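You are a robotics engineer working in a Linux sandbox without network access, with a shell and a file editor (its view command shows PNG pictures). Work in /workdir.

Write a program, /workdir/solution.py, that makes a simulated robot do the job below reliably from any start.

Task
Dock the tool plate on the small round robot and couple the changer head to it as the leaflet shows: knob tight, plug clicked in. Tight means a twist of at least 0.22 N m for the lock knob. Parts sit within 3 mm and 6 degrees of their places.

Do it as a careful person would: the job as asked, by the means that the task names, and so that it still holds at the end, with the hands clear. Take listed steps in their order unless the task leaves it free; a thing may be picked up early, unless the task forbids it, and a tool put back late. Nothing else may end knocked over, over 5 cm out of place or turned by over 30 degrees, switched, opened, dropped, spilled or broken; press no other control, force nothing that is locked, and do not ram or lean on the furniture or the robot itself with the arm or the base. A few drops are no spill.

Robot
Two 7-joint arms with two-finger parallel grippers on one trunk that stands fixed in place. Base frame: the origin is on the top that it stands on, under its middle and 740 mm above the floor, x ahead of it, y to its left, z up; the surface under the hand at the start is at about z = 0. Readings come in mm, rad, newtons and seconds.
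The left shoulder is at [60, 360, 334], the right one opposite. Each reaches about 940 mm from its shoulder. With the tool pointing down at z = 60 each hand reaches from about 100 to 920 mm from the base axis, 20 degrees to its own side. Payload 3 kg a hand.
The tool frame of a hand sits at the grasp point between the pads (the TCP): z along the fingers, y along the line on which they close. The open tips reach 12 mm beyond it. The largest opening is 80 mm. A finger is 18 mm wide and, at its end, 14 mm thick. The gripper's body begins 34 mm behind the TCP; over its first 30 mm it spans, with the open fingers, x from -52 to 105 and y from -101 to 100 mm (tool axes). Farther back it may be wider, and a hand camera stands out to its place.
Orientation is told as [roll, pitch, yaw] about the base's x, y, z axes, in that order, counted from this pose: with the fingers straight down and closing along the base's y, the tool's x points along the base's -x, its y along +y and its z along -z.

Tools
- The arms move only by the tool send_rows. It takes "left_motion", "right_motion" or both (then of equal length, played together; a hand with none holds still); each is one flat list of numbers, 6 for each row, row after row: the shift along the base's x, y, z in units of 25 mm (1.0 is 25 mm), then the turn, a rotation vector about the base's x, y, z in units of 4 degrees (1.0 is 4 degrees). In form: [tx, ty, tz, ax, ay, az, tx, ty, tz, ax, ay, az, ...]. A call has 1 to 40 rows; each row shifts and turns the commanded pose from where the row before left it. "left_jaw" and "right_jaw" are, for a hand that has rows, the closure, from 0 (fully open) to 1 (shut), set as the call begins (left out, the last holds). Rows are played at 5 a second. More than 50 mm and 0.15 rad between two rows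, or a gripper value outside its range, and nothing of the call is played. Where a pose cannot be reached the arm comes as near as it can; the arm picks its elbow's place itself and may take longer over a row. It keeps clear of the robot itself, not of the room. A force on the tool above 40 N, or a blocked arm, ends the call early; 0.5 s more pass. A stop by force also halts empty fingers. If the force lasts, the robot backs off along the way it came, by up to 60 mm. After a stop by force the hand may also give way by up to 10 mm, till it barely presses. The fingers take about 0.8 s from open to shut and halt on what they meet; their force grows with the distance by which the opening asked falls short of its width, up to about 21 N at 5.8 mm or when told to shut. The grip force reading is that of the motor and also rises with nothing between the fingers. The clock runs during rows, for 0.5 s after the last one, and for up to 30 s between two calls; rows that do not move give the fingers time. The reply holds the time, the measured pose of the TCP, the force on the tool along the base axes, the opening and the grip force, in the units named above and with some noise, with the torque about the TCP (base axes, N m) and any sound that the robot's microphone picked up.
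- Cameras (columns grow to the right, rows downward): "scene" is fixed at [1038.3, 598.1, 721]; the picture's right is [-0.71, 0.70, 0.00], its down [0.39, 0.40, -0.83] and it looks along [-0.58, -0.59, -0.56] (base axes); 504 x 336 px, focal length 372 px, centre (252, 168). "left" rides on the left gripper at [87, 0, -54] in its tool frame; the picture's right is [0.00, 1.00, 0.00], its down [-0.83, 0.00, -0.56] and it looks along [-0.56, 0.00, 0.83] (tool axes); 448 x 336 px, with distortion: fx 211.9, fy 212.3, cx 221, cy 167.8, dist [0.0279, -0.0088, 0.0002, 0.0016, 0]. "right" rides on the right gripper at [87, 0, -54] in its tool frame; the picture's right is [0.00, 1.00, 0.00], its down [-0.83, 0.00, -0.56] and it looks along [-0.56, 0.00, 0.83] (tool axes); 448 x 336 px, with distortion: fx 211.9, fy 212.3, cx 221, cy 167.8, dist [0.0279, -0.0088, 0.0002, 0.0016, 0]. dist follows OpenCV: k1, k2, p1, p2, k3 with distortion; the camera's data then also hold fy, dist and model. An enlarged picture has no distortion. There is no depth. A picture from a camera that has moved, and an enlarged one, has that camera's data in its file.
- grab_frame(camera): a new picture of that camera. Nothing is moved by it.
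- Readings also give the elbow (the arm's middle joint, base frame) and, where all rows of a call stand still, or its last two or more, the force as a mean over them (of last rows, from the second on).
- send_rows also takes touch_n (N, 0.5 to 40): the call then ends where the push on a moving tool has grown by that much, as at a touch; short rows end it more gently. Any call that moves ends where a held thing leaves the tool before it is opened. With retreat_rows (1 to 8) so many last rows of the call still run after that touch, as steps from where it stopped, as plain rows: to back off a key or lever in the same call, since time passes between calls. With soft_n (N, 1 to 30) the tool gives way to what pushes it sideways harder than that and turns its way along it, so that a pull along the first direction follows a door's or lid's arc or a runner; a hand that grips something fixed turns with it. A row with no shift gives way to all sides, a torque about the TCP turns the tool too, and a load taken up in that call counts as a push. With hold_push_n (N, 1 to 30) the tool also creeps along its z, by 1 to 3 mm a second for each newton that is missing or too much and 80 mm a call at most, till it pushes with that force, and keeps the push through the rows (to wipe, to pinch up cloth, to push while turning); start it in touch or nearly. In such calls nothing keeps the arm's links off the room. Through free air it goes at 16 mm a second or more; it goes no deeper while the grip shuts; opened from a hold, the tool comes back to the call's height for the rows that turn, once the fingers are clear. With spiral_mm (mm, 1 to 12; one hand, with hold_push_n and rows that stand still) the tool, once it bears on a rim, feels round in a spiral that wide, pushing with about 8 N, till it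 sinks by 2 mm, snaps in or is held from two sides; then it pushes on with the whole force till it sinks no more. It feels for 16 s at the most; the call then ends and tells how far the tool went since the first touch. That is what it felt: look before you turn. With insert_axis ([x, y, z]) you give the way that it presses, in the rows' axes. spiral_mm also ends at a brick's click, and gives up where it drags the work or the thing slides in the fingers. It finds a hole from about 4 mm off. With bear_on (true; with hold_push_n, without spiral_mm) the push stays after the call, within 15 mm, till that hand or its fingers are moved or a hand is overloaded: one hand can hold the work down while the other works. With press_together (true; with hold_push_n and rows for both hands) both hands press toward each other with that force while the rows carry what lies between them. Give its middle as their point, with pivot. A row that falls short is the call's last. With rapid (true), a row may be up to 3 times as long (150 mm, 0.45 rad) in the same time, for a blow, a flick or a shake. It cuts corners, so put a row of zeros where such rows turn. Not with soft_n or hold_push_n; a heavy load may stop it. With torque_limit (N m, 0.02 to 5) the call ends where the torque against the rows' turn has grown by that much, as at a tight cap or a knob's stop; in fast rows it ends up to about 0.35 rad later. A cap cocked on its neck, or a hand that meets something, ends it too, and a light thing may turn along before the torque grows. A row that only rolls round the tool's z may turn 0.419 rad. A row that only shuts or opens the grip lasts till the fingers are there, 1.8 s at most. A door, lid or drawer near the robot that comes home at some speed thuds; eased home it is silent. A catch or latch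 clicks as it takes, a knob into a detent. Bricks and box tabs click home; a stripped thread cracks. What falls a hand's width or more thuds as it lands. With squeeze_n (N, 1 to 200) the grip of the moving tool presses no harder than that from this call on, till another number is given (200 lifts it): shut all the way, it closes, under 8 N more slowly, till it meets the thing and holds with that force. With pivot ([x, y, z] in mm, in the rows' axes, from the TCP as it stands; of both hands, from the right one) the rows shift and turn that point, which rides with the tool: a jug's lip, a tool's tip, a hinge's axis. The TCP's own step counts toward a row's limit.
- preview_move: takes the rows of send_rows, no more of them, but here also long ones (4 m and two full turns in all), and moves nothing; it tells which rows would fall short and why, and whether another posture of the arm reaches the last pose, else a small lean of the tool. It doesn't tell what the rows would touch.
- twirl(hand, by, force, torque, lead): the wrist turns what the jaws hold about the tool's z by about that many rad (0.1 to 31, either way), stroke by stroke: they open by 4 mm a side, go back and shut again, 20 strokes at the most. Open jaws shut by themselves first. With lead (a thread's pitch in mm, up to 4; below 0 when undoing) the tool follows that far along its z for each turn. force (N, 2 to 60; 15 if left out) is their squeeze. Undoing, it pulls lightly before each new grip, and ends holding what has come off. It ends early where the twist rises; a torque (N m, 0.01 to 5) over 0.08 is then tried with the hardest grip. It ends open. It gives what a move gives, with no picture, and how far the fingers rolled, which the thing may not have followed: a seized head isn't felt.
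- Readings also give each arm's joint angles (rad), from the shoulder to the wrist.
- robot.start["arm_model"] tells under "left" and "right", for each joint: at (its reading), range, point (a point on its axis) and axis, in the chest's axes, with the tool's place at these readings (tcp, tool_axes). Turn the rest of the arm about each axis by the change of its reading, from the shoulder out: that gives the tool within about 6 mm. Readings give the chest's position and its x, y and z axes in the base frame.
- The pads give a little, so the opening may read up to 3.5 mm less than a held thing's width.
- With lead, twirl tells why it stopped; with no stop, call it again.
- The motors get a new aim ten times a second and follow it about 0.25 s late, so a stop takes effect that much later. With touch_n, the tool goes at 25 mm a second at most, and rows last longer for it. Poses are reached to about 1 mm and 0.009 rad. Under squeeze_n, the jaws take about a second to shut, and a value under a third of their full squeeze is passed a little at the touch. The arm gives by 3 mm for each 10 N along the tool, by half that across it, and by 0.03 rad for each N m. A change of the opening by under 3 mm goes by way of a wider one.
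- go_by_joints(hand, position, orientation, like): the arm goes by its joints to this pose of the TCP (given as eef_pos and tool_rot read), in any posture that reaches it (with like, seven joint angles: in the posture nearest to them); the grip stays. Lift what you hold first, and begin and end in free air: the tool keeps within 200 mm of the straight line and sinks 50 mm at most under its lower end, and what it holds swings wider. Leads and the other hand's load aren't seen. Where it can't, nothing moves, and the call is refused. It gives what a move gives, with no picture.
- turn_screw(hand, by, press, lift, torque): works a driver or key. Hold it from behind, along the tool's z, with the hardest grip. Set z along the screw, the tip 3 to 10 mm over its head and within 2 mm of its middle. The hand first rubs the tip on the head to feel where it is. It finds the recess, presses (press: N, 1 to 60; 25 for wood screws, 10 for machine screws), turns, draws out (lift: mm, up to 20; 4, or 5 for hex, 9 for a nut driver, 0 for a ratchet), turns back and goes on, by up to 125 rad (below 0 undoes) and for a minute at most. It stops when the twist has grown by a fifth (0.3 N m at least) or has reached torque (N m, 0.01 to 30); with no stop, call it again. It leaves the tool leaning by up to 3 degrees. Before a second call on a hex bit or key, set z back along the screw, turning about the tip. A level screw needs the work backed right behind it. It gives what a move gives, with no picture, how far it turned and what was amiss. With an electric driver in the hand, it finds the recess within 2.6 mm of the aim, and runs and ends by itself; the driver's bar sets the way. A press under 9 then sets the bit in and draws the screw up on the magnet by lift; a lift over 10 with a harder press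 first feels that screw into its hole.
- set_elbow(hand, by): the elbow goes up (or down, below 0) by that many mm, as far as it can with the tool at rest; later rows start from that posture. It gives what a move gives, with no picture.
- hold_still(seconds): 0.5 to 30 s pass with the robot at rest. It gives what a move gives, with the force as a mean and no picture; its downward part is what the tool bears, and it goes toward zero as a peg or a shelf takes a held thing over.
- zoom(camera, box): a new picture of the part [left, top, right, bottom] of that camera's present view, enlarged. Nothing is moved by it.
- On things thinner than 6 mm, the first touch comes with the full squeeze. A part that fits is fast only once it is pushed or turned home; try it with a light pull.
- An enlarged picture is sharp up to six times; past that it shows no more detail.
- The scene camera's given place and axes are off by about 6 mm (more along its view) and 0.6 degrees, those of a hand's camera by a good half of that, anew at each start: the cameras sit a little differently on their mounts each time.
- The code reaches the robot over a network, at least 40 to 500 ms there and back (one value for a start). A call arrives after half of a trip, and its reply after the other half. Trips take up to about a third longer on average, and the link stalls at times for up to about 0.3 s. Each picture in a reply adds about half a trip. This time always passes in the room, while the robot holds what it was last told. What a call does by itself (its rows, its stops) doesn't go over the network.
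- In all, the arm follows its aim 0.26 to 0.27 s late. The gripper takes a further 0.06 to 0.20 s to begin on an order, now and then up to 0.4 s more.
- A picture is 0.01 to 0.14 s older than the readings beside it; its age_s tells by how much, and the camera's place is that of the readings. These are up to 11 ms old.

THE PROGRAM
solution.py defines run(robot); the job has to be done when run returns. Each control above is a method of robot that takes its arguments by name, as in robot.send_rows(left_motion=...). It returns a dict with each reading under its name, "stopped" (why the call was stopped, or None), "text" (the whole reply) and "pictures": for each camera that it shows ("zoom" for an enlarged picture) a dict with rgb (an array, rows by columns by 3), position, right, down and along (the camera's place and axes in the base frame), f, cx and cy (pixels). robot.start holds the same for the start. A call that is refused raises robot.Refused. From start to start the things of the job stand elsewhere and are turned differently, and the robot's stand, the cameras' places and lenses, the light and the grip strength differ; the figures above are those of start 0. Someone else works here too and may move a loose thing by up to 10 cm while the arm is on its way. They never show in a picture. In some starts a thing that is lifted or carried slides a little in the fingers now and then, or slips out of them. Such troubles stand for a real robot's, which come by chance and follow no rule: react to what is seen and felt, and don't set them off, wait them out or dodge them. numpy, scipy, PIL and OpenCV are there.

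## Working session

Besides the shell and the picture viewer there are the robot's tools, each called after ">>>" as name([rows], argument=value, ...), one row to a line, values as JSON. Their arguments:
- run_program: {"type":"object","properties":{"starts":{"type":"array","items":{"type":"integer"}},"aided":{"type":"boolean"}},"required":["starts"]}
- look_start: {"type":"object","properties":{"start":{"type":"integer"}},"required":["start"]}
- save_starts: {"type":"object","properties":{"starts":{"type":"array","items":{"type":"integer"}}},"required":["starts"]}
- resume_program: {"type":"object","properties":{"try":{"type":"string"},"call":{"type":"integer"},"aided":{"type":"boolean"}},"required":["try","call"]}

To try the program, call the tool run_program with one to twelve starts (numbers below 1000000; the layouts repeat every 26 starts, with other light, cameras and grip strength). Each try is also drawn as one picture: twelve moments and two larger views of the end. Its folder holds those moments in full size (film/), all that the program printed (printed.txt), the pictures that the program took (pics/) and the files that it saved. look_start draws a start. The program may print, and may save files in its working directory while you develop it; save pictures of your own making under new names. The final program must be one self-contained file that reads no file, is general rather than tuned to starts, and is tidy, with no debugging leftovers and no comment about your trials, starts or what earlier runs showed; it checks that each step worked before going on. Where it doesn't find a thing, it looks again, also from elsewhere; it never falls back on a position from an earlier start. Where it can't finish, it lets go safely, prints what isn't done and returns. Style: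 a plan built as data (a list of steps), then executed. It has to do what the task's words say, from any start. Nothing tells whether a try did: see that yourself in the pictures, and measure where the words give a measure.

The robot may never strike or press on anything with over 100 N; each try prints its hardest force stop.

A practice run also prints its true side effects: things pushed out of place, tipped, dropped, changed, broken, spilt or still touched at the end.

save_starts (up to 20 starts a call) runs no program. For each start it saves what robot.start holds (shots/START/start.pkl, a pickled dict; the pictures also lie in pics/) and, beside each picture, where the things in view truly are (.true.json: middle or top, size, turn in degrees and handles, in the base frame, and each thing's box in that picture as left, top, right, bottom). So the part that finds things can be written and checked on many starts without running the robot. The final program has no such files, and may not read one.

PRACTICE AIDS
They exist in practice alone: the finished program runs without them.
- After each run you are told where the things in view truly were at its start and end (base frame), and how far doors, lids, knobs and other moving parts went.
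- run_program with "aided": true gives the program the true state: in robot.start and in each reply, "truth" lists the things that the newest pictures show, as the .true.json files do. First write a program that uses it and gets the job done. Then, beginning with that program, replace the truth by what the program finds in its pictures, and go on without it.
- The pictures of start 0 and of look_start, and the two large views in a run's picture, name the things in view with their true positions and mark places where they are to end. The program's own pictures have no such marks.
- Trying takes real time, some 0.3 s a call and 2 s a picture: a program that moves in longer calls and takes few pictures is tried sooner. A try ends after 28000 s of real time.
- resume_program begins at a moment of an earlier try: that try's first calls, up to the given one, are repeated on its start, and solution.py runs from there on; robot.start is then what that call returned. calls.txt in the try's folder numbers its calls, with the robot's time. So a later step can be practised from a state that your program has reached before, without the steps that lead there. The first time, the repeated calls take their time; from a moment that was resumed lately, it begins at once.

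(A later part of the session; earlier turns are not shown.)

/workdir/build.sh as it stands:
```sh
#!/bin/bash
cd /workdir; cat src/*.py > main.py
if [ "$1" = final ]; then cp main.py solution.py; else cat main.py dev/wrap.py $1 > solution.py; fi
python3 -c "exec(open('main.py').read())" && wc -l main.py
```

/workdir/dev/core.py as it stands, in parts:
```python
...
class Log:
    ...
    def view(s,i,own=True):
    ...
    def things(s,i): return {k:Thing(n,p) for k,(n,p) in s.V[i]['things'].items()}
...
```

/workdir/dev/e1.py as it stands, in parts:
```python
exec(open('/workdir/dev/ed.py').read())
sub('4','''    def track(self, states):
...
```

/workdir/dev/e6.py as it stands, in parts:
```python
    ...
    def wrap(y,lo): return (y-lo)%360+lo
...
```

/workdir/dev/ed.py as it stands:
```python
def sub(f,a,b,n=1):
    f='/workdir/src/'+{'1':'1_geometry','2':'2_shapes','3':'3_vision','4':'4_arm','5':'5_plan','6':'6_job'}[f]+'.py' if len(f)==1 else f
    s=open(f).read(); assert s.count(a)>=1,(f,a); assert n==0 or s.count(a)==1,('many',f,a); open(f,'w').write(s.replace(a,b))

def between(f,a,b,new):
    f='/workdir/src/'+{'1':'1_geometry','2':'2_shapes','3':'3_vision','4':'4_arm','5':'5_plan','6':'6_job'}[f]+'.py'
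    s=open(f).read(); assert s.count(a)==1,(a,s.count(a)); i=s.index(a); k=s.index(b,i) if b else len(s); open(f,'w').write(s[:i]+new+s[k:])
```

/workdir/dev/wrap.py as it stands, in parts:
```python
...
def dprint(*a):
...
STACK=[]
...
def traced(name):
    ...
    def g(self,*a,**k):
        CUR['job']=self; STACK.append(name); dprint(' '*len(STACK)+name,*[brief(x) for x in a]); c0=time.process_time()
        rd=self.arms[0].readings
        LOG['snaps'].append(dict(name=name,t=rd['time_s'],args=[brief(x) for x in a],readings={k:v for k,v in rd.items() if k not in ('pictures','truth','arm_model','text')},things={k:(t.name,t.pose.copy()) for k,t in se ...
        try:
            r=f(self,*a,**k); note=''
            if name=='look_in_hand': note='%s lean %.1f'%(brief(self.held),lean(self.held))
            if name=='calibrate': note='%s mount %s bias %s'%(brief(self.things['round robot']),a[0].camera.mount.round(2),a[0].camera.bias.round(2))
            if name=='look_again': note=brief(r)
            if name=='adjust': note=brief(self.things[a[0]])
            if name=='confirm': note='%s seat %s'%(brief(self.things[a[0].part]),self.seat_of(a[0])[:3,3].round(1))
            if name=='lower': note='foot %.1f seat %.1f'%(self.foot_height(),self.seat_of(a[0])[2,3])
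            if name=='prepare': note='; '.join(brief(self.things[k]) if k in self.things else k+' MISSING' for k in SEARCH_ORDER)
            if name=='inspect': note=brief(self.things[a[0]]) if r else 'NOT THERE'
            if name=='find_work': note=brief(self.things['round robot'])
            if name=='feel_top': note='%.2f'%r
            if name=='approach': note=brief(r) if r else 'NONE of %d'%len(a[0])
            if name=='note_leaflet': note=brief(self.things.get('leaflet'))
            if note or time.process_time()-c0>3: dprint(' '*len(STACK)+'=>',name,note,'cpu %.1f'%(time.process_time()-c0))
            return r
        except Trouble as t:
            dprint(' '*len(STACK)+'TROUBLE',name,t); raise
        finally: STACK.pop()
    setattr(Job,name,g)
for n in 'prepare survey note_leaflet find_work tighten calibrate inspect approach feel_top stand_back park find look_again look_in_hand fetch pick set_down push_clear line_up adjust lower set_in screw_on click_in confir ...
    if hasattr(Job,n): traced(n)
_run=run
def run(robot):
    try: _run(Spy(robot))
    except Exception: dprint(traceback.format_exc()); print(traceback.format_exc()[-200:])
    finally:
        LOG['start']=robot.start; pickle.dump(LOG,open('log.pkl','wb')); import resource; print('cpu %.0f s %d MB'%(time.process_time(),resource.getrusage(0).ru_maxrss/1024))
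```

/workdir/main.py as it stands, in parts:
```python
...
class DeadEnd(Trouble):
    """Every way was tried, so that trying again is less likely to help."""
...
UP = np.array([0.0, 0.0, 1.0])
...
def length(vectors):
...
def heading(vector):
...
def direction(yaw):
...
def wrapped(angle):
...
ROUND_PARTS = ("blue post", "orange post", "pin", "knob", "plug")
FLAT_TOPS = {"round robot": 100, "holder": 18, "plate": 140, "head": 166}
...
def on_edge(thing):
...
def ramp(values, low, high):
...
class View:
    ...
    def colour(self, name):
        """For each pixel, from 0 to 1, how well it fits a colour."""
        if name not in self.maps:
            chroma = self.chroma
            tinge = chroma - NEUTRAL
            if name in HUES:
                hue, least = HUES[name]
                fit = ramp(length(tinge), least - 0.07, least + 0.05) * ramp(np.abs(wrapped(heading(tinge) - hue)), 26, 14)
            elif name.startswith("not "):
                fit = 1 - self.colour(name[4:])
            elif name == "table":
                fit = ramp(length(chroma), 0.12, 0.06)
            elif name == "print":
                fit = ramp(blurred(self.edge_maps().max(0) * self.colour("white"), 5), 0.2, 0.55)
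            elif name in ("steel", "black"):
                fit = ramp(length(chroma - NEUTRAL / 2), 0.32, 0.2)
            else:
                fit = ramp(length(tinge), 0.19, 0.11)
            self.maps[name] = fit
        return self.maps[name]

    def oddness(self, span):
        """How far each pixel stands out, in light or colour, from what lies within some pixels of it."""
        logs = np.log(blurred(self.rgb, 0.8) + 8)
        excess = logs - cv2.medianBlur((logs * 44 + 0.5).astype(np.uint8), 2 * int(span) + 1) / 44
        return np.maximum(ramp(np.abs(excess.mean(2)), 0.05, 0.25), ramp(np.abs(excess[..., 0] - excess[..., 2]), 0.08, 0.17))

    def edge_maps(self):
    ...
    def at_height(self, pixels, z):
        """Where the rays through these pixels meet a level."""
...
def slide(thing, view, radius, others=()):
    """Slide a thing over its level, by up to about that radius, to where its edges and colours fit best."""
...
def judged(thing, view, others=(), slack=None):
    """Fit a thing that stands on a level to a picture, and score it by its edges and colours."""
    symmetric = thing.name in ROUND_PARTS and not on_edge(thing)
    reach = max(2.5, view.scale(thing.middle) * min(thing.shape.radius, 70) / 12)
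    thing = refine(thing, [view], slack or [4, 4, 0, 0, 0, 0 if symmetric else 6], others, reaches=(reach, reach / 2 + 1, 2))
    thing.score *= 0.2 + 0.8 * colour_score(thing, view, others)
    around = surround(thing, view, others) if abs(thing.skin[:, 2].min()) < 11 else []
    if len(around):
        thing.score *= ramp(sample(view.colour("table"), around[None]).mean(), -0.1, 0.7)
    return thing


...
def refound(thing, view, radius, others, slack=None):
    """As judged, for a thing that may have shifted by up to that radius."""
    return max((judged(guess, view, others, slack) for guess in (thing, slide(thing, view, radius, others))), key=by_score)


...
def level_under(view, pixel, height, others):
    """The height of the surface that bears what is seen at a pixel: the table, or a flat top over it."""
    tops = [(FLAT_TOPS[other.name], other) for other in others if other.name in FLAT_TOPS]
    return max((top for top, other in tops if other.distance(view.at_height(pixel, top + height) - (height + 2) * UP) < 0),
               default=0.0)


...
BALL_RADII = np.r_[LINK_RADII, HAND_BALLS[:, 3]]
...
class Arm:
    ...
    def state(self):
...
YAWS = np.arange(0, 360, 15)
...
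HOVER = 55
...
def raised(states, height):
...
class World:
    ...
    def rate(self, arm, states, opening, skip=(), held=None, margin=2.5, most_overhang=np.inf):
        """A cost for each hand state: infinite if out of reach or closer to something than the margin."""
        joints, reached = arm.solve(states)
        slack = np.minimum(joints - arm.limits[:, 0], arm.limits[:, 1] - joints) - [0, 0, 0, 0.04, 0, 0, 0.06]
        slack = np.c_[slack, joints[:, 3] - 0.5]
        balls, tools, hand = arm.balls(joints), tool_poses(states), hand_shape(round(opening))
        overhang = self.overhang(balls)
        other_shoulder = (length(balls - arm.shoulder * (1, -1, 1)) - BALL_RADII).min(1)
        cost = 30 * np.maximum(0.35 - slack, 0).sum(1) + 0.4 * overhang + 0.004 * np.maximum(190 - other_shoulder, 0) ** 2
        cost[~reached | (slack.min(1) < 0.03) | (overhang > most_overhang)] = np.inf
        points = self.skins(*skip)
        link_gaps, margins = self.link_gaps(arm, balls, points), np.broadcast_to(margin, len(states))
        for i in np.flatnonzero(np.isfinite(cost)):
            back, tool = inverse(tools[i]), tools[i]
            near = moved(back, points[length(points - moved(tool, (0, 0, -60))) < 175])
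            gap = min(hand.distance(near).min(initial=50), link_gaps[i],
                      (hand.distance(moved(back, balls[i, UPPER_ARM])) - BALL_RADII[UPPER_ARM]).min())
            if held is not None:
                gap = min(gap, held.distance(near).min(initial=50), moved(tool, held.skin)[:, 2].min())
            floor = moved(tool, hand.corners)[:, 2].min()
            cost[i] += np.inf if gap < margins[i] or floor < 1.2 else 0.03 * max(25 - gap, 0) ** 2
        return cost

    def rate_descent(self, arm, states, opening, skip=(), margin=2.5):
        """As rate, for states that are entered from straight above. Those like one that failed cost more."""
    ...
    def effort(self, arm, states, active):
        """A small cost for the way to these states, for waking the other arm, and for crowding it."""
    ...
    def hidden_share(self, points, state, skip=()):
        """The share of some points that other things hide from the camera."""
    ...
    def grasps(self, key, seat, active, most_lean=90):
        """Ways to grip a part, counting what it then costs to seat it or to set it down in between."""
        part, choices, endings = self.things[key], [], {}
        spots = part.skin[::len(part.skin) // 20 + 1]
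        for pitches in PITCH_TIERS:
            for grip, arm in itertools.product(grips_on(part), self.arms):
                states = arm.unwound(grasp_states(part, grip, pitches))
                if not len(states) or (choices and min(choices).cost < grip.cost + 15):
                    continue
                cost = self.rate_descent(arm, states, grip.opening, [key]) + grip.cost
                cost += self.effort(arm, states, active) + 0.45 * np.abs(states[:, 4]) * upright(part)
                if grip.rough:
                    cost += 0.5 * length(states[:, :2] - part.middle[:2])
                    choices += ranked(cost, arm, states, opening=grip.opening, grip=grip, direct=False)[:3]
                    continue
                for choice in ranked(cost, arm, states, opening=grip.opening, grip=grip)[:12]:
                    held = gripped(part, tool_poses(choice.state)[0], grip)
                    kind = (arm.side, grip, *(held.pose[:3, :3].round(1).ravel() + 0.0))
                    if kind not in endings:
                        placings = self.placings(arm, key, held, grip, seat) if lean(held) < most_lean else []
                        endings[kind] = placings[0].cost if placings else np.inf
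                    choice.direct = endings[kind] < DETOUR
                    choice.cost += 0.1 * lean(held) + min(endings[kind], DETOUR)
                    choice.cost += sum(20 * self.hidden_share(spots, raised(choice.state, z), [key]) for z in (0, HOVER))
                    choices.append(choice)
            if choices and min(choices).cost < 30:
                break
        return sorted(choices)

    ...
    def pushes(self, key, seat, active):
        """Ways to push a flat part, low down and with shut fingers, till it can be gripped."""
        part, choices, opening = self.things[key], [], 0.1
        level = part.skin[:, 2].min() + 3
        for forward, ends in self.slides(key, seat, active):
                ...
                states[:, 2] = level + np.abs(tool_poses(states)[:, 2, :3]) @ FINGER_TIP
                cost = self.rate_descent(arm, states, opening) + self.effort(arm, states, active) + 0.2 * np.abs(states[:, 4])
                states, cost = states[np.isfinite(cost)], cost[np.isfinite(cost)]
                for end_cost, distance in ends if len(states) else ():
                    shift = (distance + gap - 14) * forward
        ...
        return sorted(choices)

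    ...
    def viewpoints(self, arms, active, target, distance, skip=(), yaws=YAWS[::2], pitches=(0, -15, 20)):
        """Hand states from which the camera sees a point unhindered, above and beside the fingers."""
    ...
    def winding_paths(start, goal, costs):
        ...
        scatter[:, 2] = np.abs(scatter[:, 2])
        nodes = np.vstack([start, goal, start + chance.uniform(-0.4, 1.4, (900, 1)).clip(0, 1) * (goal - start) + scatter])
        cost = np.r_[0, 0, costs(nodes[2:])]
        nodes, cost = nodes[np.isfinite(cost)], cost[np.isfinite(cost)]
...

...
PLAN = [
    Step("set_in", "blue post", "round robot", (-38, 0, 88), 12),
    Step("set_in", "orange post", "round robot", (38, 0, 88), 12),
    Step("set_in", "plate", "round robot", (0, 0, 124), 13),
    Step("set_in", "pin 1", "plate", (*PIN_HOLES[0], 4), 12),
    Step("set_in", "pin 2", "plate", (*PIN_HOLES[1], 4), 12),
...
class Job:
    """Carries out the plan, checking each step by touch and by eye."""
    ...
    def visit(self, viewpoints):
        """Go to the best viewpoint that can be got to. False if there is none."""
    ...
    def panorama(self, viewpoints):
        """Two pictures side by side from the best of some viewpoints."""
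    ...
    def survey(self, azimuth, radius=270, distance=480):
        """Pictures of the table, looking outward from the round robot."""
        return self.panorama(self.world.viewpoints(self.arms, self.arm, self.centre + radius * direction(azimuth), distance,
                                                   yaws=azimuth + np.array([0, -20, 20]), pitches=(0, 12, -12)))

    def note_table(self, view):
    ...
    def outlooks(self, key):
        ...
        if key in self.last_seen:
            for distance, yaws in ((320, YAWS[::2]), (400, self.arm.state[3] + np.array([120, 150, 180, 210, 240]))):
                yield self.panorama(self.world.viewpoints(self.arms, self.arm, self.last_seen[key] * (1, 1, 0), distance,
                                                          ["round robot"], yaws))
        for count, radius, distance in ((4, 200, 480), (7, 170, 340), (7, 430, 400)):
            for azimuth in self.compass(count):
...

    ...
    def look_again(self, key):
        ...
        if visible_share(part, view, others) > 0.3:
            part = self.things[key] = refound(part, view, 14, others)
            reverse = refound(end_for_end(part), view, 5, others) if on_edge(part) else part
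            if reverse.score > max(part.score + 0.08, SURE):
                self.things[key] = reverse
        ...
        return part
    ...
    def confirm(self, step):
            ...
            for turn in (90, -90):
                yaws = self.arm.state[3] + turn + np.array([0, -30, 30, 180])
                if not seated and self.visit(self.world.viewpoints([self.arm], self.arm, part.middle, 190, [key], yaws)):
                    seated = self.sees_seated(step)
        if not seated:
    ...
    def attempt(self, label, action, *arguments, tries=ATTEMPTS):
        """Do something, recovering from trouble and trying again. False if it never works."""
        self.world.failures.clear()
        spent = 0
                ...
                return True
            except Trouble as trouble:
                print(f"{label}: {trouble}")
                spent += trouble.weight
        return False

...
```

```bash
cd /workdir; cat > dev/e72.py <<'E'
exec(open('/workdir/dev/ed.py').read())
sub('3','''                fit = ramp(length(tinge), least - 0.07, least + 0.05) * ramp(np.abs(wrapped(heading(tinge) - hue)), 26, 14)
''','''                fit = ramp(length(tinge), least - 0.07, least + 0.05)
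                fit *= ramp(np.abs(wrapped(heading(tinge) - hue)), 26, 14)
''')
sub('3','''        return np.maximum(ramp(np.abs(excess.mean(2)), 0.05, 0.25), ramp(np.abs(excess[..., 0] - excess[..., 2]), 0.08, 0.17))
''','''        light, warmth = np.abs(excess.mean(2)), np.abs(excess[..., 0] - excess[..., 2])
        return np.maximum(ramp(light, 0.05, 0.25), ramp(warmth, 0.08, 0.17))
''')
sub('3','''    symmetric = thing.name in ROUND_PARTS and not on_edge(thing)
''','''    spin = 0 if thing.name in ROUND_PARTS and not on_edge(thing) else 6
''')
sub('3','''[4, 4, 0, 0, 0, 0 if symmetric else 6]''','''[4, 4, 0, 0, 0, spin]''')
sub('3','''    return max((judged(guess, view, others, slack) for guess in (thing, slide(thing, view, radius, others))), key=by_score)
''','''    guesses = thing, slide(thing, view, radius, others)
    return max((judged(guess, view, others, slack) for guess in guesses), key=by_score)
''')
sub('3','''    tops = [(FLAT_TOPS[other.name], other) for other in others if other.name in FLAT_TOPS]
    return max((top for top, other in tops if other.distance(view.at_height(pixel, top + height) - (height + 2) * UP) < 0),
               default=0.0)
''','''    levels = [0.0]
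    for other in others:
        top = FLAT_TOPS.get(other.name)
        if top and other.distance(view.at_height(pixel, top + height) - (height + 2) * UP) < 0:
            levels.append(top)
    return max(levels)
''')
sub('5','''        other_shoulder = (length(balls - arm.shoulder * (1, -1, 1)) - BALL_RADII).min(1)
        cost = 30 * np.maximum(0.35 - slack, 0).sum(1) + 0.4 * overhang + 0.004 * np.maximum(190 - other_shoulder, 0) ** 2
''','''        crowding = np.maximum(190 - (length(balls - arm.shoulder * (1, -1, 1)) - BALL_RADII).min(1), 0)
        cost = 30 * np.maximum(0.35 - slack, 0).sum(1) + 0.4 * overhang + 0.004 * crowding ** 2
''')
sub('5','''                    choice.cost += sum(20 * self.hidden_share(spots, raised(choice.state, z), [key]) for z in (0, HOVER))
''','''                    for height in (0, HOVER):
                        choice.cost += 20 * self.hidden_share(spots, raised(choice.state, height), [key])
''')
sub('5','''                cost = self.rate_descent(arm, states, opening) + self.effort(arm, states, active) + 0.2 * np.abs(states[:, 4])
''','''                cost = self.rate_descent(arm, states, opening) + self.effort(arm, states, active)
                cost += 0.2 * np.abs(states[:, 4])
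''')
sub('5','''        nodes = np.vstack([start, goal, start + chance.uniform(-0.4, 1.4, (900, 1)).clip(0, 1) * (goal - start) + scatter])
''','''        shares = chance.uniform(-0.4, 1.4, (900, 1)).clip(0, 1)
        nodes = np.vstack([start, goal, start + shares * (goal - start) + scatter])
''')
sub('6','''        return self.panorama(self.world.viewpoints(self.arms, self.arm, self.centre + radius * direction(azimuth), distance,
                                                   yaws=azimuth + np.array([0, -20, 20]), pitches=(0, 12, -12)))
''','''        target, yaws = self.centre + radius * direction(azimuth), azimuth + np.array([0, -20, 20])
        return self.panorama(self.world.viewpoints(self.arms, self.arm, target, distance, (), yaws, (0, 12, -12)))
''')
sub('6','''            for distance, yaws in ((320, YAWS[::2]), (400, self.arm.state[3] + np.array([120, 150, 180, 210, 240]))):
                yield self.panorama(self.world.viewpoints(self.arms, self.arm, self.last_seen[key] * (1, 1, 0), distance,
                                                          ["round robot"], yaws))
''','''            target = self.last_seen[key] * (1, 1, 0)
            for distance, yaws in ((320, YAWS[::2]), (400, self.arm.state[3] + np.array([120, 150, 180, 210, 240]))):
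                yield self.panorama(self.world.viewpoints(self.arms, self.arm, target, distance, ["round robot"], yaws))
''')
sub('6','''                yaws = self.arm.state[3] + turn + np.array([0, -30, 30, 180])
                if not seated and self.visit(self.world.viewpoints([self.arm], self.arm, part.middle, 190, [key], yaws)):
''','''                yaws = arm.state[3] + turn + np.array([0, -30, 30, 180])
                if not seated and self.visit(self.world.viewpoints([arm], arm, part.middle, 190, [key], yaws)):
''')
sub('6','''        part = self.things[key]
        if part.name in ROUND_PARTS:
            seated = (step.action == "click_in" and self.arm.clicked)''','''        arm, part = self.arm, self.things[key]
        if part.name in ROUND_PARTS:
            seated = (step.action == "click_in" and arm.clicked)''')
sub('6','''        """Do something, recovering from trouble and trying again. False if it never works."""
''','''        """Do something, recovering and trying again; an unforeseen error is a dead end. False if it never works."""
''')
sub('6','''            except Trouble as trouble:
                print(f"{label}: {trouble}")
                spent += trouble.weight
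''','''            except Exception as error:
                print(f"{label}: {error}")
                spent += error.weight if isinstance(error, Trouble) else DeadEnd.weight
''')
between('6','def run(robot):','','''def run(robot):
    job, remaining = Job(robot), list(PLAN)
    if job.attempt("survey", job.prepare, tries=DeadEnd.weight + 1):
        while remaining and job.attempt(remaining[0].part, getattr(job, remaining[0].action), remaining[0]):
            print(f"{remaining.pop(0).part}: done")
    job.attempt("hands free", job.lay_aside, tries=3)
    job.attempt("hands clear", job.stand_back, tries=2)
    print("Not done: " + ", ".join(step.part for step in remaining) if remaining else "The job is done.")
''')
sub('/workdir/dev/wrap.py','''            dprint(' '*len(STACK)+'TROUBLE',name,t); raise
''','''            dprint(' '*len(STACK)+'TROUBLE',name,t); raise
        except Exception:
            if len(STACK)==1: dprint('ERROR',traceback.format_exc().replace('Traceback','Trace')); print('ERROR',traceback.format_exc()[-300:])
            raise
''')
E
python3 dev/e72.py; ./build.sh dev/stress.py; python3 dev/lint.py; tail -45 main.py; du -sh runs; df -h /workdir | tail -1
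```

```text
2193 main.py
unused __post_init__ 303
Counter({115: 29, 120: 9})
            self.held = self.held_key = None
            self.world.failures.clear()
        cramped = not np.isfinite(self.world.rate(arm, arm.state[None], arm.opening, [self.held_key], self.held, 20)[0])
        if cramped or arm.state[2] < 65:
            arm.shift(HOVER * UP, 10, touch_n=15)

    def attempt(self, label, action, *arguments, tries=ATTEMPTS):
        """Do something, recovering and trying again; an unforeseen error is a dead end. False if it never works."""
        self.world.failures.clear()
        spent = 0
        while spent < tries:
            try:
                if spent:
                    self.recover()
                action(*arguments)
                return True
            except Exception as error:
                print(f"{label}: {error}")
                spent += error.weight if isinstance(error, Trouble) else DeadEnd.weight
        return False

    def lay_aside(self):
        """Put a part that is still held on a free spot of the table."""
        self.recover()
        if self.held and not any(self.put_at(place) for place in self.world.free_places(self.arm, self.held_key)[:12]):
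            raise DeadEnd(f"no place to set the {self.held_key} down")

    def stand_back(self):
        """Lower and let go of whatever is still held, and take the hand away from the work."""
        if self.held:
            self.arm.shift(-self.arm.state[2] * UP, 5, touch_n=4)
            self.let_go()
        standing = self.world.other(self.arm).posture
        if "round robot" in self.things and not self.park(self.arm, standing, standing, ARM_GAP):
            self.rise()


def run(robot):
    job, remaining = Job(robot), list(PLAN)
    if job.attempt("survey", job.prepare, tries=DeadEnd.weight + 1):
        while remaining and job.attempt(remaining[0].part, getattr(job, remaining[0].action), remaining[0]):
            print(f"{remaining.pop(0).part}: done")
    job.attempt("hands free", job.lay_aside, tries=3)
    job.attempt("hands clear", job.stand_back, tries=2)
    print("Not done: " + ", ".join(step.part for step in remaining) if remaining else "The job is done.")
3.7G	runs
/dev/vda        252G  5.1G   77G   7% /
```

```bash
cd /workdir; sed -i 's/tries=DeadEnd.weight + 1/tries=5/' src/6_job.py; rm -rf src_033; cp -r src src_033; ./build.sh final; cmp main.py solution.py && grep -nE "open\(|pickle|truth|import " solution.py
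```

```text
2193 main.py
6:import copy
7:import itertools
8:from contextlib import suppress
9:from dataclasses import dataclass, field, replace
10:from functools import lru_cache
12:import cv2
13:import numpy as np
14:from numpy.lib.stride_tricks import sliding_window_view
15:from scipy.ndimage import gaussian_filter1d
16:from scipy.optimize import least_squares
17:from scipy.sparse.csgraph import dijkstra
18:from scipy.spatial import ConvexHull, KDTree
19:from scipy.spatial.distance import cdist
20:from scipy.spatial.transform import Rotation
```

>>> run_program(starts=[20,21,22,23,24,25], aided=false)

```text
start 20: the program ran to its end; ended at 555 s after 295 calls; force stops 0; side effects: none; picture: runs/033_start20/film.png
truly, at the start (base frame, mm): blue rest post middle [708.0, 81.0, 25.0], turned -7.0 degrees; orange rest post middle [785.0, -161.0, 25.0], turned -42.0 degrees; oval tool plate middle [148.0, 142.0, 27.0], turned 4.0 degrees; guide pin middle [638.0, 84.0, 18.0], turned 52.0 degrees; guide pin middle [601.0, 152.0, 18.0], turned 89.0 degrees; changer head middle [141.0, -87.0, 13.0], turned -107.0 degrees; lock knob middle [510.0, 102.0, 9.0], turned -16.0 degrees; code plug middle [625.0, -143.0, 22.0], turned 11.0 degrees; leaflet middle [551.0, -375.0, 133.0], turned -175.0 degrees; peg holder middle [670.0, -60.0, 9.0], turned -180.0 degrees; small round robot middle [400.0, -80.0, 50.0], turned -180.0 degrees
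truly, at the end (base frame, mm): blue rest post middle [438.0, -80.0, 113.0], turned 102.0 degrees; oval tool plate middle [399.0, -80.0, 151.0], turned -179.0 degrees; guide pin middle [380.0, -95.0, 146.0], turned 13.0 degrees; guide pin middle [420.0, -94.0, 146.0], turned 122.0 degrees; changer head middle [402.0, -79.0, 153.0], turned -179.0 degrees; lock knob middle [399.0, -80.0, 175.0], turned 18.0 degrees; code plug middle [336.0, -80.0, 178.0], turned -19.0 degrees; small round robot middle [400.0, -80.0, 50.0], turned 180.0 degrees; leaflet middle [551.0, -375.0, 133.0], turned -175.0 degrees; peg holder middle [670.0, -60.0, 9.0], turned -180.0 degrees
blue post: done
orange post: done
plate: done
pin 1: done
pin 2: done
head: done
knob: tightened with 0.35 N m
knob: done
plug: done
The job is done.

start 21: the program ran to its end; ended at 637 s after 300 calls; force stops 0; side effects: none; picture: runs/033_start21/film.png
truly, at the start (base frame, mm): blue rest post middle [743.0, -170.0, 25.0], turned -6.0 degrees; orange rest post middle [557.0, -45.0, 25.0], turned 39.0 degrees; oval tool plate middle [235.0, 154.0, 27.0], turned -11.0 degrees; guide pin middle [568.0, 239.0, 18.0], turned 16.0 degrees; guide pin middle [685.0, 74.0, 18.0], turned -140.0 degrees; changer head middle [182.0, -102.0, 13.0], turned 98.0 degrees; lock knob middle [461.0, 102.0, 9.0], turned -86.0 degrees; code plug middle [608.0, 107.0, 22.0], turned 171.0 degrees; leaflet middle [709.0, -354.0, 133.0], turned 171.0 degrees; small round robot middle [400.0, -80.0, 50.0], turned -180.0 degrees; peg holder middle [670.0, -60.0, 9.0], turned -180.0 degrees
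truly, at the end (base frame, mm): blue rest post middle [438.0, -80.0, 113.0], turned 147.0 degrees; orange rest post middle [362.0, -80.0, 113.0], turned 58.0 degrees; oval tool plate middle [400.0, -80.0, 151.0], turned -179.0 degrees; guide pin middle [421.0, -95.0, 146.0], turned 49.0 degrees; guide pin middle [381.0, -95.0, 146.0], turned 178.0 degrees; changer head middle [403.0, -80.0, 153.0], turned -179.0 degrees; lock knob middle [400.0, -80.0, 175.0], turned -100.0 degrees; code plug middle [337.0, -81.0, 178.0], turned -113.0 degrees; small round robot middle [400.0, -80.0, 50.0], turned 180.0 degrees; leaflet middle [709.0, -354.0, 133.0], turned 171.0 degrees; peg holder middle [670.0, -60.0, 9.0], turned -180.0 degrees
blue post: done
orange post: done
plate: done
pin 1: done
pin 2: done
head: done
knob: tightened with 0.35 N m
knob: done
plug: done
The job is done.

start 22: the program ran to its end; ended at 661 s after 351 calls; force stops 0; side effects: none; picture: runs/033_start22/film.png
truly, at the start (base frame, mm): blue rest post middle [610.0, -178.0, 25.0], turned -118.0 degrees; orange rest post middle [710.0, -191.0, 25.0], turned 138.0 degrees; oval tool plate middle [212.0, 16.0, 27.0], turned -147.0 degrees; guide pin middle [856.0, -57.0, 18.0], turned 94.0 degrees; guide pin middle [533.0, 115.0, 18.0], turned 126.0 degrees; changer head middle [182.0, -142.0, 13.0], turned 4.0 degrees; lock knob middle [652.0, 212.0, 9.0], turned 68.0 degrees; code plug middle [612.0, -20.0, 22.0], turned -47.0 degrees; leaflet middle [578.0, -350.0, 133.0], turned -175.0 degrees; small round robot middle [450.0, -80.0, 50.0], turned -180.0 degrees; peg holder middle [720.0, -60.0, 9.0], turned -180.0 degrees
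truly, at the end (base frame, mm): blue rest post middle [488.0, -80.0, 113.0], turned -155.0 degrees; orange rest post middle [412.0, -80.0, 113.0], turned 101.0 degrees; oval tool plate middle [451.0, -80.0, 151.0], turned 179.0 degrees; guide pin middle [470.0, -95.0, 146.0], turned 84.0 degrees; guide pin middle [430.0, -94.0, 146.0], turned 110.0 degrees; changer head middle [453.0, -80.0, 153.0], turned 179.0 degrees; lock knob middle [451.0, -80.0, 175.0], turned -37.0 degrees; code plug middle [387.0, -78.0, 178.0], turned 29.0 degrees; leaflet middle [578.0, -350.0, 133.0], turned -175.0 degrees; small round robot middle [450.0, -80.0, 50.0], turned 180.0 degrees; peg holder middle [720.0, -60.0, 9.0], turned -180.0 degrees
blue post: done
orange post: the orange post has left the fingers
orange post: done
plate: done
pin 1: done
pin 2: done
head: the head has left the fingers
head: done
knob: tightened with 0.35 N m
knob: done
plug: done
The job is done.

start 23: the program ran to its end; ended at 642 s after 386 calls; force stops 0; side effects: none; picture: runs/033_start23/film.png
truly, at the start (base frame, mm): blue rest post middle [790.0, -167.0, 25.0], turned 62.0 degrees; orange rest post middle [660.0, -153.0, 25.0], turned 95.0 degrees; oval tool plate middle [373.0, 161.0, 27.0], turned 166.0 degrees; guide pin middle [709.0, 194.0, 18.0], turned 154.0 degrees; guide pin middle [696.0, -161.0, 18.0], turned 135.0 degrees; changer head middle [244.0, -17.0, 13.0], turned -161.0 degrees; lock knob middle [847.0, 65.0, 9.0], turned -143.0 degrees; code plug middle [682.0, 144.0, 22.0], turned -73.0 degrees; leaflet middle [659.0, -361.0, 133.0], turned -174.0 degrees; small round robot middle [500.0, -80.0, 50.0], turned -180.0 degrees
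truly, at the end (base frame, mm): blue rest post middle [538.0, -81.0, 113.0], turned -146.0 degrees; orange rest post middle [462.0, -79.0, 113.0], turned 32.0 degrees; oval tool plate middle [500.0, -80.0, 151.0], turned 179.0 degrees; guide pin middle [519.0, -96.0, 146.0], turned 4.0 degrees; guide pin middle [479.0, -95.0, 146.0], turned 166.0 degrees; changer head middle [501.0, -81.0, 153.0], turned 179.0 degrees; lock knob middle [500.0, -80.0, 175.0], turned 157.0 degrees; code plug middle [435.0, -79.0, 178.0], turned 32.0 degrees; small round robot middle [500.0, -80.0, 50.0], turned 180.0 degrees; leaflet middle [659.0, -361.0, 133.0], turned -174.0 degrees
blue post: done
orange post: done
plate: done
pin 1: done
pin 2: the pin 2 has left the fingers
pin 2: done
head: the head is not where it was
head: done
knob: tightened with 0.32 N m
knob: done
plug: done
The job is done.

start 24: the program ran to its end; ended at 973 s after 512 calls; force stops 0; side effects: none; picture: runs/033_start24/film.png
truly, at the start (base frame, mm): blue rest post middle [190.0, 79.0, 25.0], turned 4.0 degrees; orange rest post middle [520.0, 284.0, 25.0], turned -35.0 degrees; oval tool plate middle [205.0, -219.0, 27.0], turned 7.0 degrees; guide pin middle [145.0, 9.0, 18.0], turned -146.0 degrees; guide pin middle [422.0, 102.0, 6.0], turned -12.0 degrees; changer head middle [501.0, -307.0, 13.0], turned 19.0 degrees; lock knob middle [529.0, 176.0, 9.0], turned -14.0 degrees; code plug middle [403.0, 333.0, 22.0], turned 162.0 degrees; leaflet middle [709.0, 272.0, 133.0], turned -101.0 degrees; small round robot middle [430.0, -50.0, 50.0], turned -90.0 degrees; peg holder middle [405.0, 197.0, 9.0], turned -93.0 degrees
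truly, at the end (base frame, mm): blue rest post middle [430.0, -12.0, 113.0], turned -122.0 degrees; orange rest post middle [430.0, -88.0, 113.0], turned -108.0 degrees; oval tool plate middle [430.0, -50.0, 151.0], turned -89.0 degrees; changer head middle [430.0, -48.0, 153.0], turned -88.0 degrees; lock knob middle [430.0, -50.0, 175.0], turned -131.0 degrees; code plug middle [433.0, -113.0, 178.0], turned -121.0 degrees; small round robot middle [430.0, -50.0, 50.0], turned -90.0 degrees; peg holder middle [405.0, 197.0, 9.0], turned -93.0 degrees; leaflet middle [709.0, 272.0, 133.0], turned -101.0 degrees
blue post: done
orange post: done
plate: done
pin 1: done
pin 2: the pin 2 is not where it was
pin 2: the pin 2 is not where it was
pin 2: the pin 2 is not where it was
pin 2: the pin 2 is not where it was
pin 2: done
head: done
knob: tightened with 0.35 N m
knob: done
plug: done
The job is done.

start 25: the program ran to its end; ended at 788 s after 474 calls; force stops 0; side effects: none; picture: runs/033_start25/film.png
truly, at the start (base frame, mm): blue rest post middle [620.0, 28.0, 25.0], turned -15.0 degrees; orange rest post middle [555.0, -69.0, 25.0], turned 92.0 degrees; oval tool plate middle [430.0, 181.0, 27.0], turned -77.0 degrees; guide pin middle [571.0, 110.0, 18.0], turned 71.0 degrees; guide pin middle [729.0, 106.0, 18.0], turned 158.0 degrees; changer head middle [126.0, -45.0, 13.0], turned -109.0 degrees; lock knob middle [513.0, 183.0, 9.0], turned -84.0 degrees; code plug middle [671.0, 84.0, 22.0], turned 94.0 degrees; small round robot middle [400.0, -80.0, 50.0], turned -180.0 degrees; peg holder middle [670.0, -60.0, 9.0], turned -180.0 degrees; leaflet middle [716.0, -328.0, 133.0], turned -179.0 degrees
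truly, at the end (base frame, mm): blue rest post middle [438.0, -81.0, 113.0], turned -11.0 degrees; oval tool plate middle [400.0, -80.0, 151.0], turned 180.0 degrees; guide pin middle [420.0, -96.0, 146.0], turned 162.0 degrees; guide pin middle [380.0, -96.0, 146.0], turned 120.0 degrees; changer head middle [402.0, -80.0, 153.0], turned 180.0 degrees; lock knob middle [400.0, -80.0, 175.0], turned -2.0 degrees; code plug middle [336.0, -80.0, 178.0], turned 169.0 degrees; small round robot middle [400.0, -80.0, 50.0], turned 180.0 degrees; leaflet middle [716.0, -328.0, 133.0], turned -179.0 degrees; peg holder middle [670.0, -60.0, 9.0], turned -180.0 degrees
blue post: done
orange post: done
plate: done
pin 1: done
pin 2: the pin 2 has left the fingers
pin 2: done
head: done
knob: tightened with 0.36 N m
knob: done
plug: done
The job is done.
```

View /workdir/runs/033_start24/film.png

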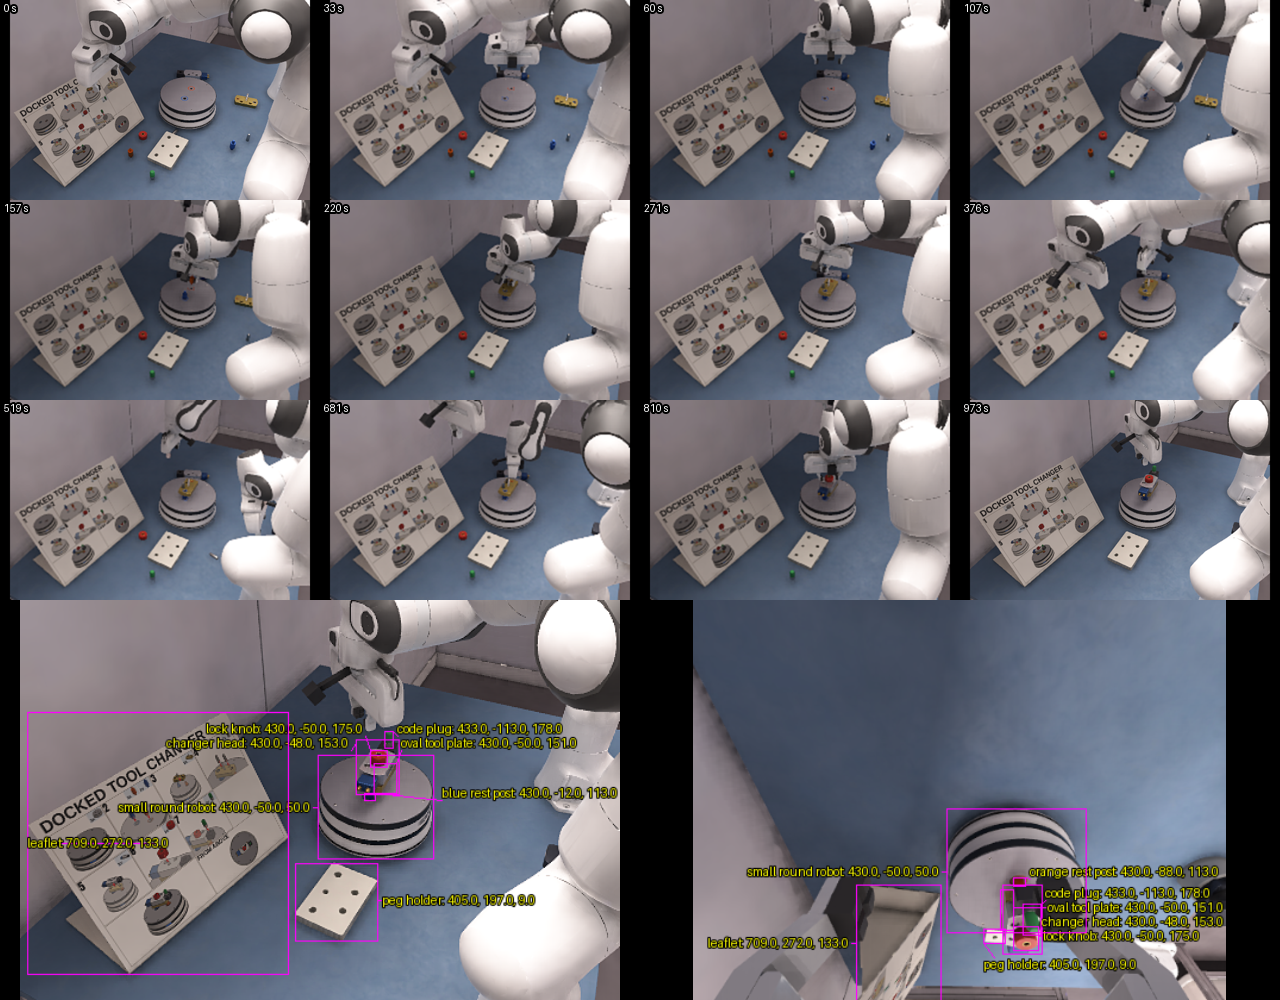

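```bash
cd /workdir; ls runs/033_start24 runs/033_start24/film; ls runs/033_start24/pics | wc -l; ls runs/033_start24/pics | tail -8; head -5 runs/033_start24/calls.txt
```

```text
runs/033_start24:
calls.txt
film
film.png
pics
printed.txt
solution.py

runs/033_start24/film:
00_0s.png
01_33s.png
02_60s.png
03_107s.png
04_157s.png
05_220s.png
06_271s.png
07_376s.png
08_519s.png
09_681s.png
10_810s.png
11_973s.png
254
540_zoom.json
540_zoom.png
543_zoom.json
543_zoom.png
554_zoom.json
554_zoom.png
563_zoom.json
563_zoom.png
1 0.2 s zoom
2 0.8 s zoom
3 1.4 s zoom
4 3.3 s preview_move
5 6.2 s send_rows
```

```bash
cd /workdir; cat > dev/sheet.py <<'E'
import sys,glob,cv2,numpy as np
F=sorted(glob.glob('/workdir/runs/%s/pics/*_zoom.png'%sys.argv[1])); a,b=int(sys.argv[2]),int(sys.argv[3]); k=float(sys.argv[4]); cols=int(sys.argv[5]); print(len(F))
ims=[]
for f in F[a:b]:
    im=cv2.resize(cv2.imread(f),(int(448*k),int(336*k)),interpolation=cv2.INTER_AREA); cv2.putText(im,f.split('/')[-1][:3],(2,12),0,.4,(0,255,255),1); ims.append(im)
while len(ims)%cols: ims.append(ims[0]*0)
cv2.imwrite('/workdir/v/a.png',np.vstack([np.hstack(ims[i:i+cols]) for i in range(0,len(ims),cols)]))
E
python3 dev/sheet.py 033_start24 36 124 0.36 11
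```

```text
124
```

View /workdir/v/a.png

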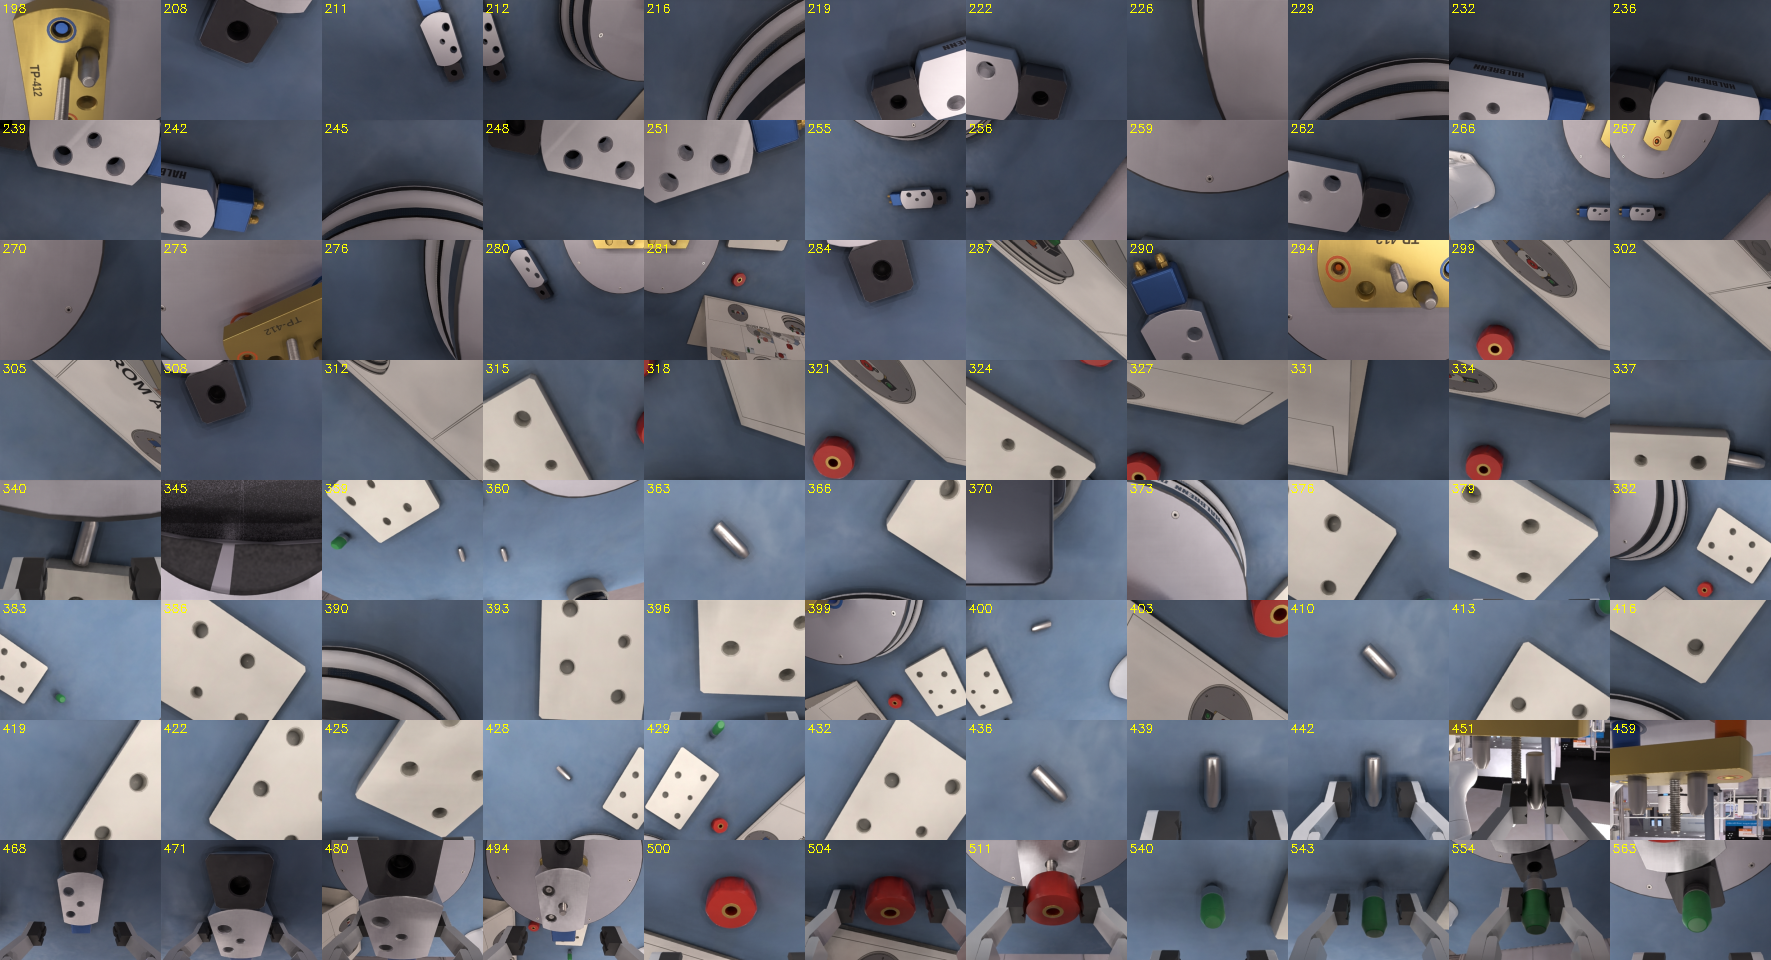

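```bash
cd /workdir; cat runs/033_start24/pics/363_zoom.json | tr -d ' \n'; echo; ls runs/033_start24/pics | head -14; ls shots | head -30 | tr '\n' ' '; sed -n 1,400p runs/033_start24/calls.txt | awk '{print $1,$2,$4}' | sed -n '318,345p' | tr '\n' ';'
```

```text
{"position":[238.8,143.5,205.2],"right":[0.8644,0.5028,0.0006],"down":[0.4873,-0.8379,0.246],"along":[0.1242,-0.2124,-0.9693],"f":670.9,"cx":219.5,"cy":335.3,"age_s":0.019}
000_left.json
000_left.png
000_right.json
000_right.png
000_scene.json
000_scene.png
001_zoom.json
001_zoom.png
002_zoom.json
002_zoom.png
003_zoom.json
003_zoom.png
007_zoom.json
007_zoom.png
0 1 10 11 12 13 14 15 16 17 18 19 2 3 4 5 6 7 8 9 318 505.7 preview_move;319 511.8 send_rows;320 512.2 zoom;321 513.2 preview_move;322 514.9 send_rows;323 515.3 zoom;324 516.4 preview_move;325 519.2 send_rows;326 519.6 zoom;327 520.3 preview_move;328 523.2 send_rows;329 523.7 zoom;330 524.7 preview_move;331 527.9 send_rows;332 528.3 zoom;333 529.8 preview_move;334 531.5 send_rows;335 531.8 zoom;336 532.5 preview_move;337 534.4 send_rows;338 534.8 zoom;339 535.4 zoom;340 540.8 preview_move;341 542.2 send_rows;342 542.6 zoom;343 544.1 preview_move;344 548.7 send_rows;345 549.1 zoom;
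```

>>> save_starts(starts=[24,50,76,102,128])

```text
shots/24: start.pkl, pics/000_scene.true.json, pics/000_right.true.json, pics/000_left.true.json
shots/50: start.pkl, pics/000_scene.true.json, pics/000_right.true.json, pics/000_left.true.json
shots/76: start.pkl, pics/000_scene.true.json, pics/000_right.true.json, pics/000_left.true.json
shots/102: start.pkl, pics/000_scene.true.json, pics/000_right.true.json, pics/000_left.true.json
shots/128: start.pkl, pics/000_scene.true.json, pics/000_right.true.json, pics/000_left.true.json
```

```bash
cd /workdir; python3 - <<'E'
import json,glob
for s in (24,50,76,102,128):
    T={}
    for f in glob.glob('shots/%d/pics/*.true.json'%s):
        d=json.load(open(f)); d=d if isinstance(d,list) else d.get('things',d)
        for x in d:
            if 'pin' in x['name'] or 'holder' in x['name']: T[x['name'],tuple(x['centre'])]=x.get('tilt')
    print(s,T)
E
./build.sh
```

```text
24 {('guide pin', (145.0, 9.0, 18.0)): 0, ('guide pin', (422.0, 102.0, 6.0)): 90, ('peg holder', (405.0, 197.0, 9.0)): 0}
50 {('peg holder', (405.0, 197.0, 9.0)): 0}
76 {('guide pin', (145.0, 9.0, 18.0)): 0, ('guide pin', (422.0, 102.0, 6.0)): 90, ('peg holder', (405.0, 197.0, 9.0)): 0}
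102 {('guide pin', (145.0, 9.0, 18.0)): 0, ('guide pin', (422.0, 102.0, 6.0)): 90, ('peg holder', (405.0, 197.0, 9.0)): 0}
128 {('guide pin', (145.0, 9.0, 18.0)): 0, ('guide pin', (422.0, 102.0, 6.0)): 90, ('peg holder', (405.0, 197.0, 9.0)): 0}
2193 main.py
```

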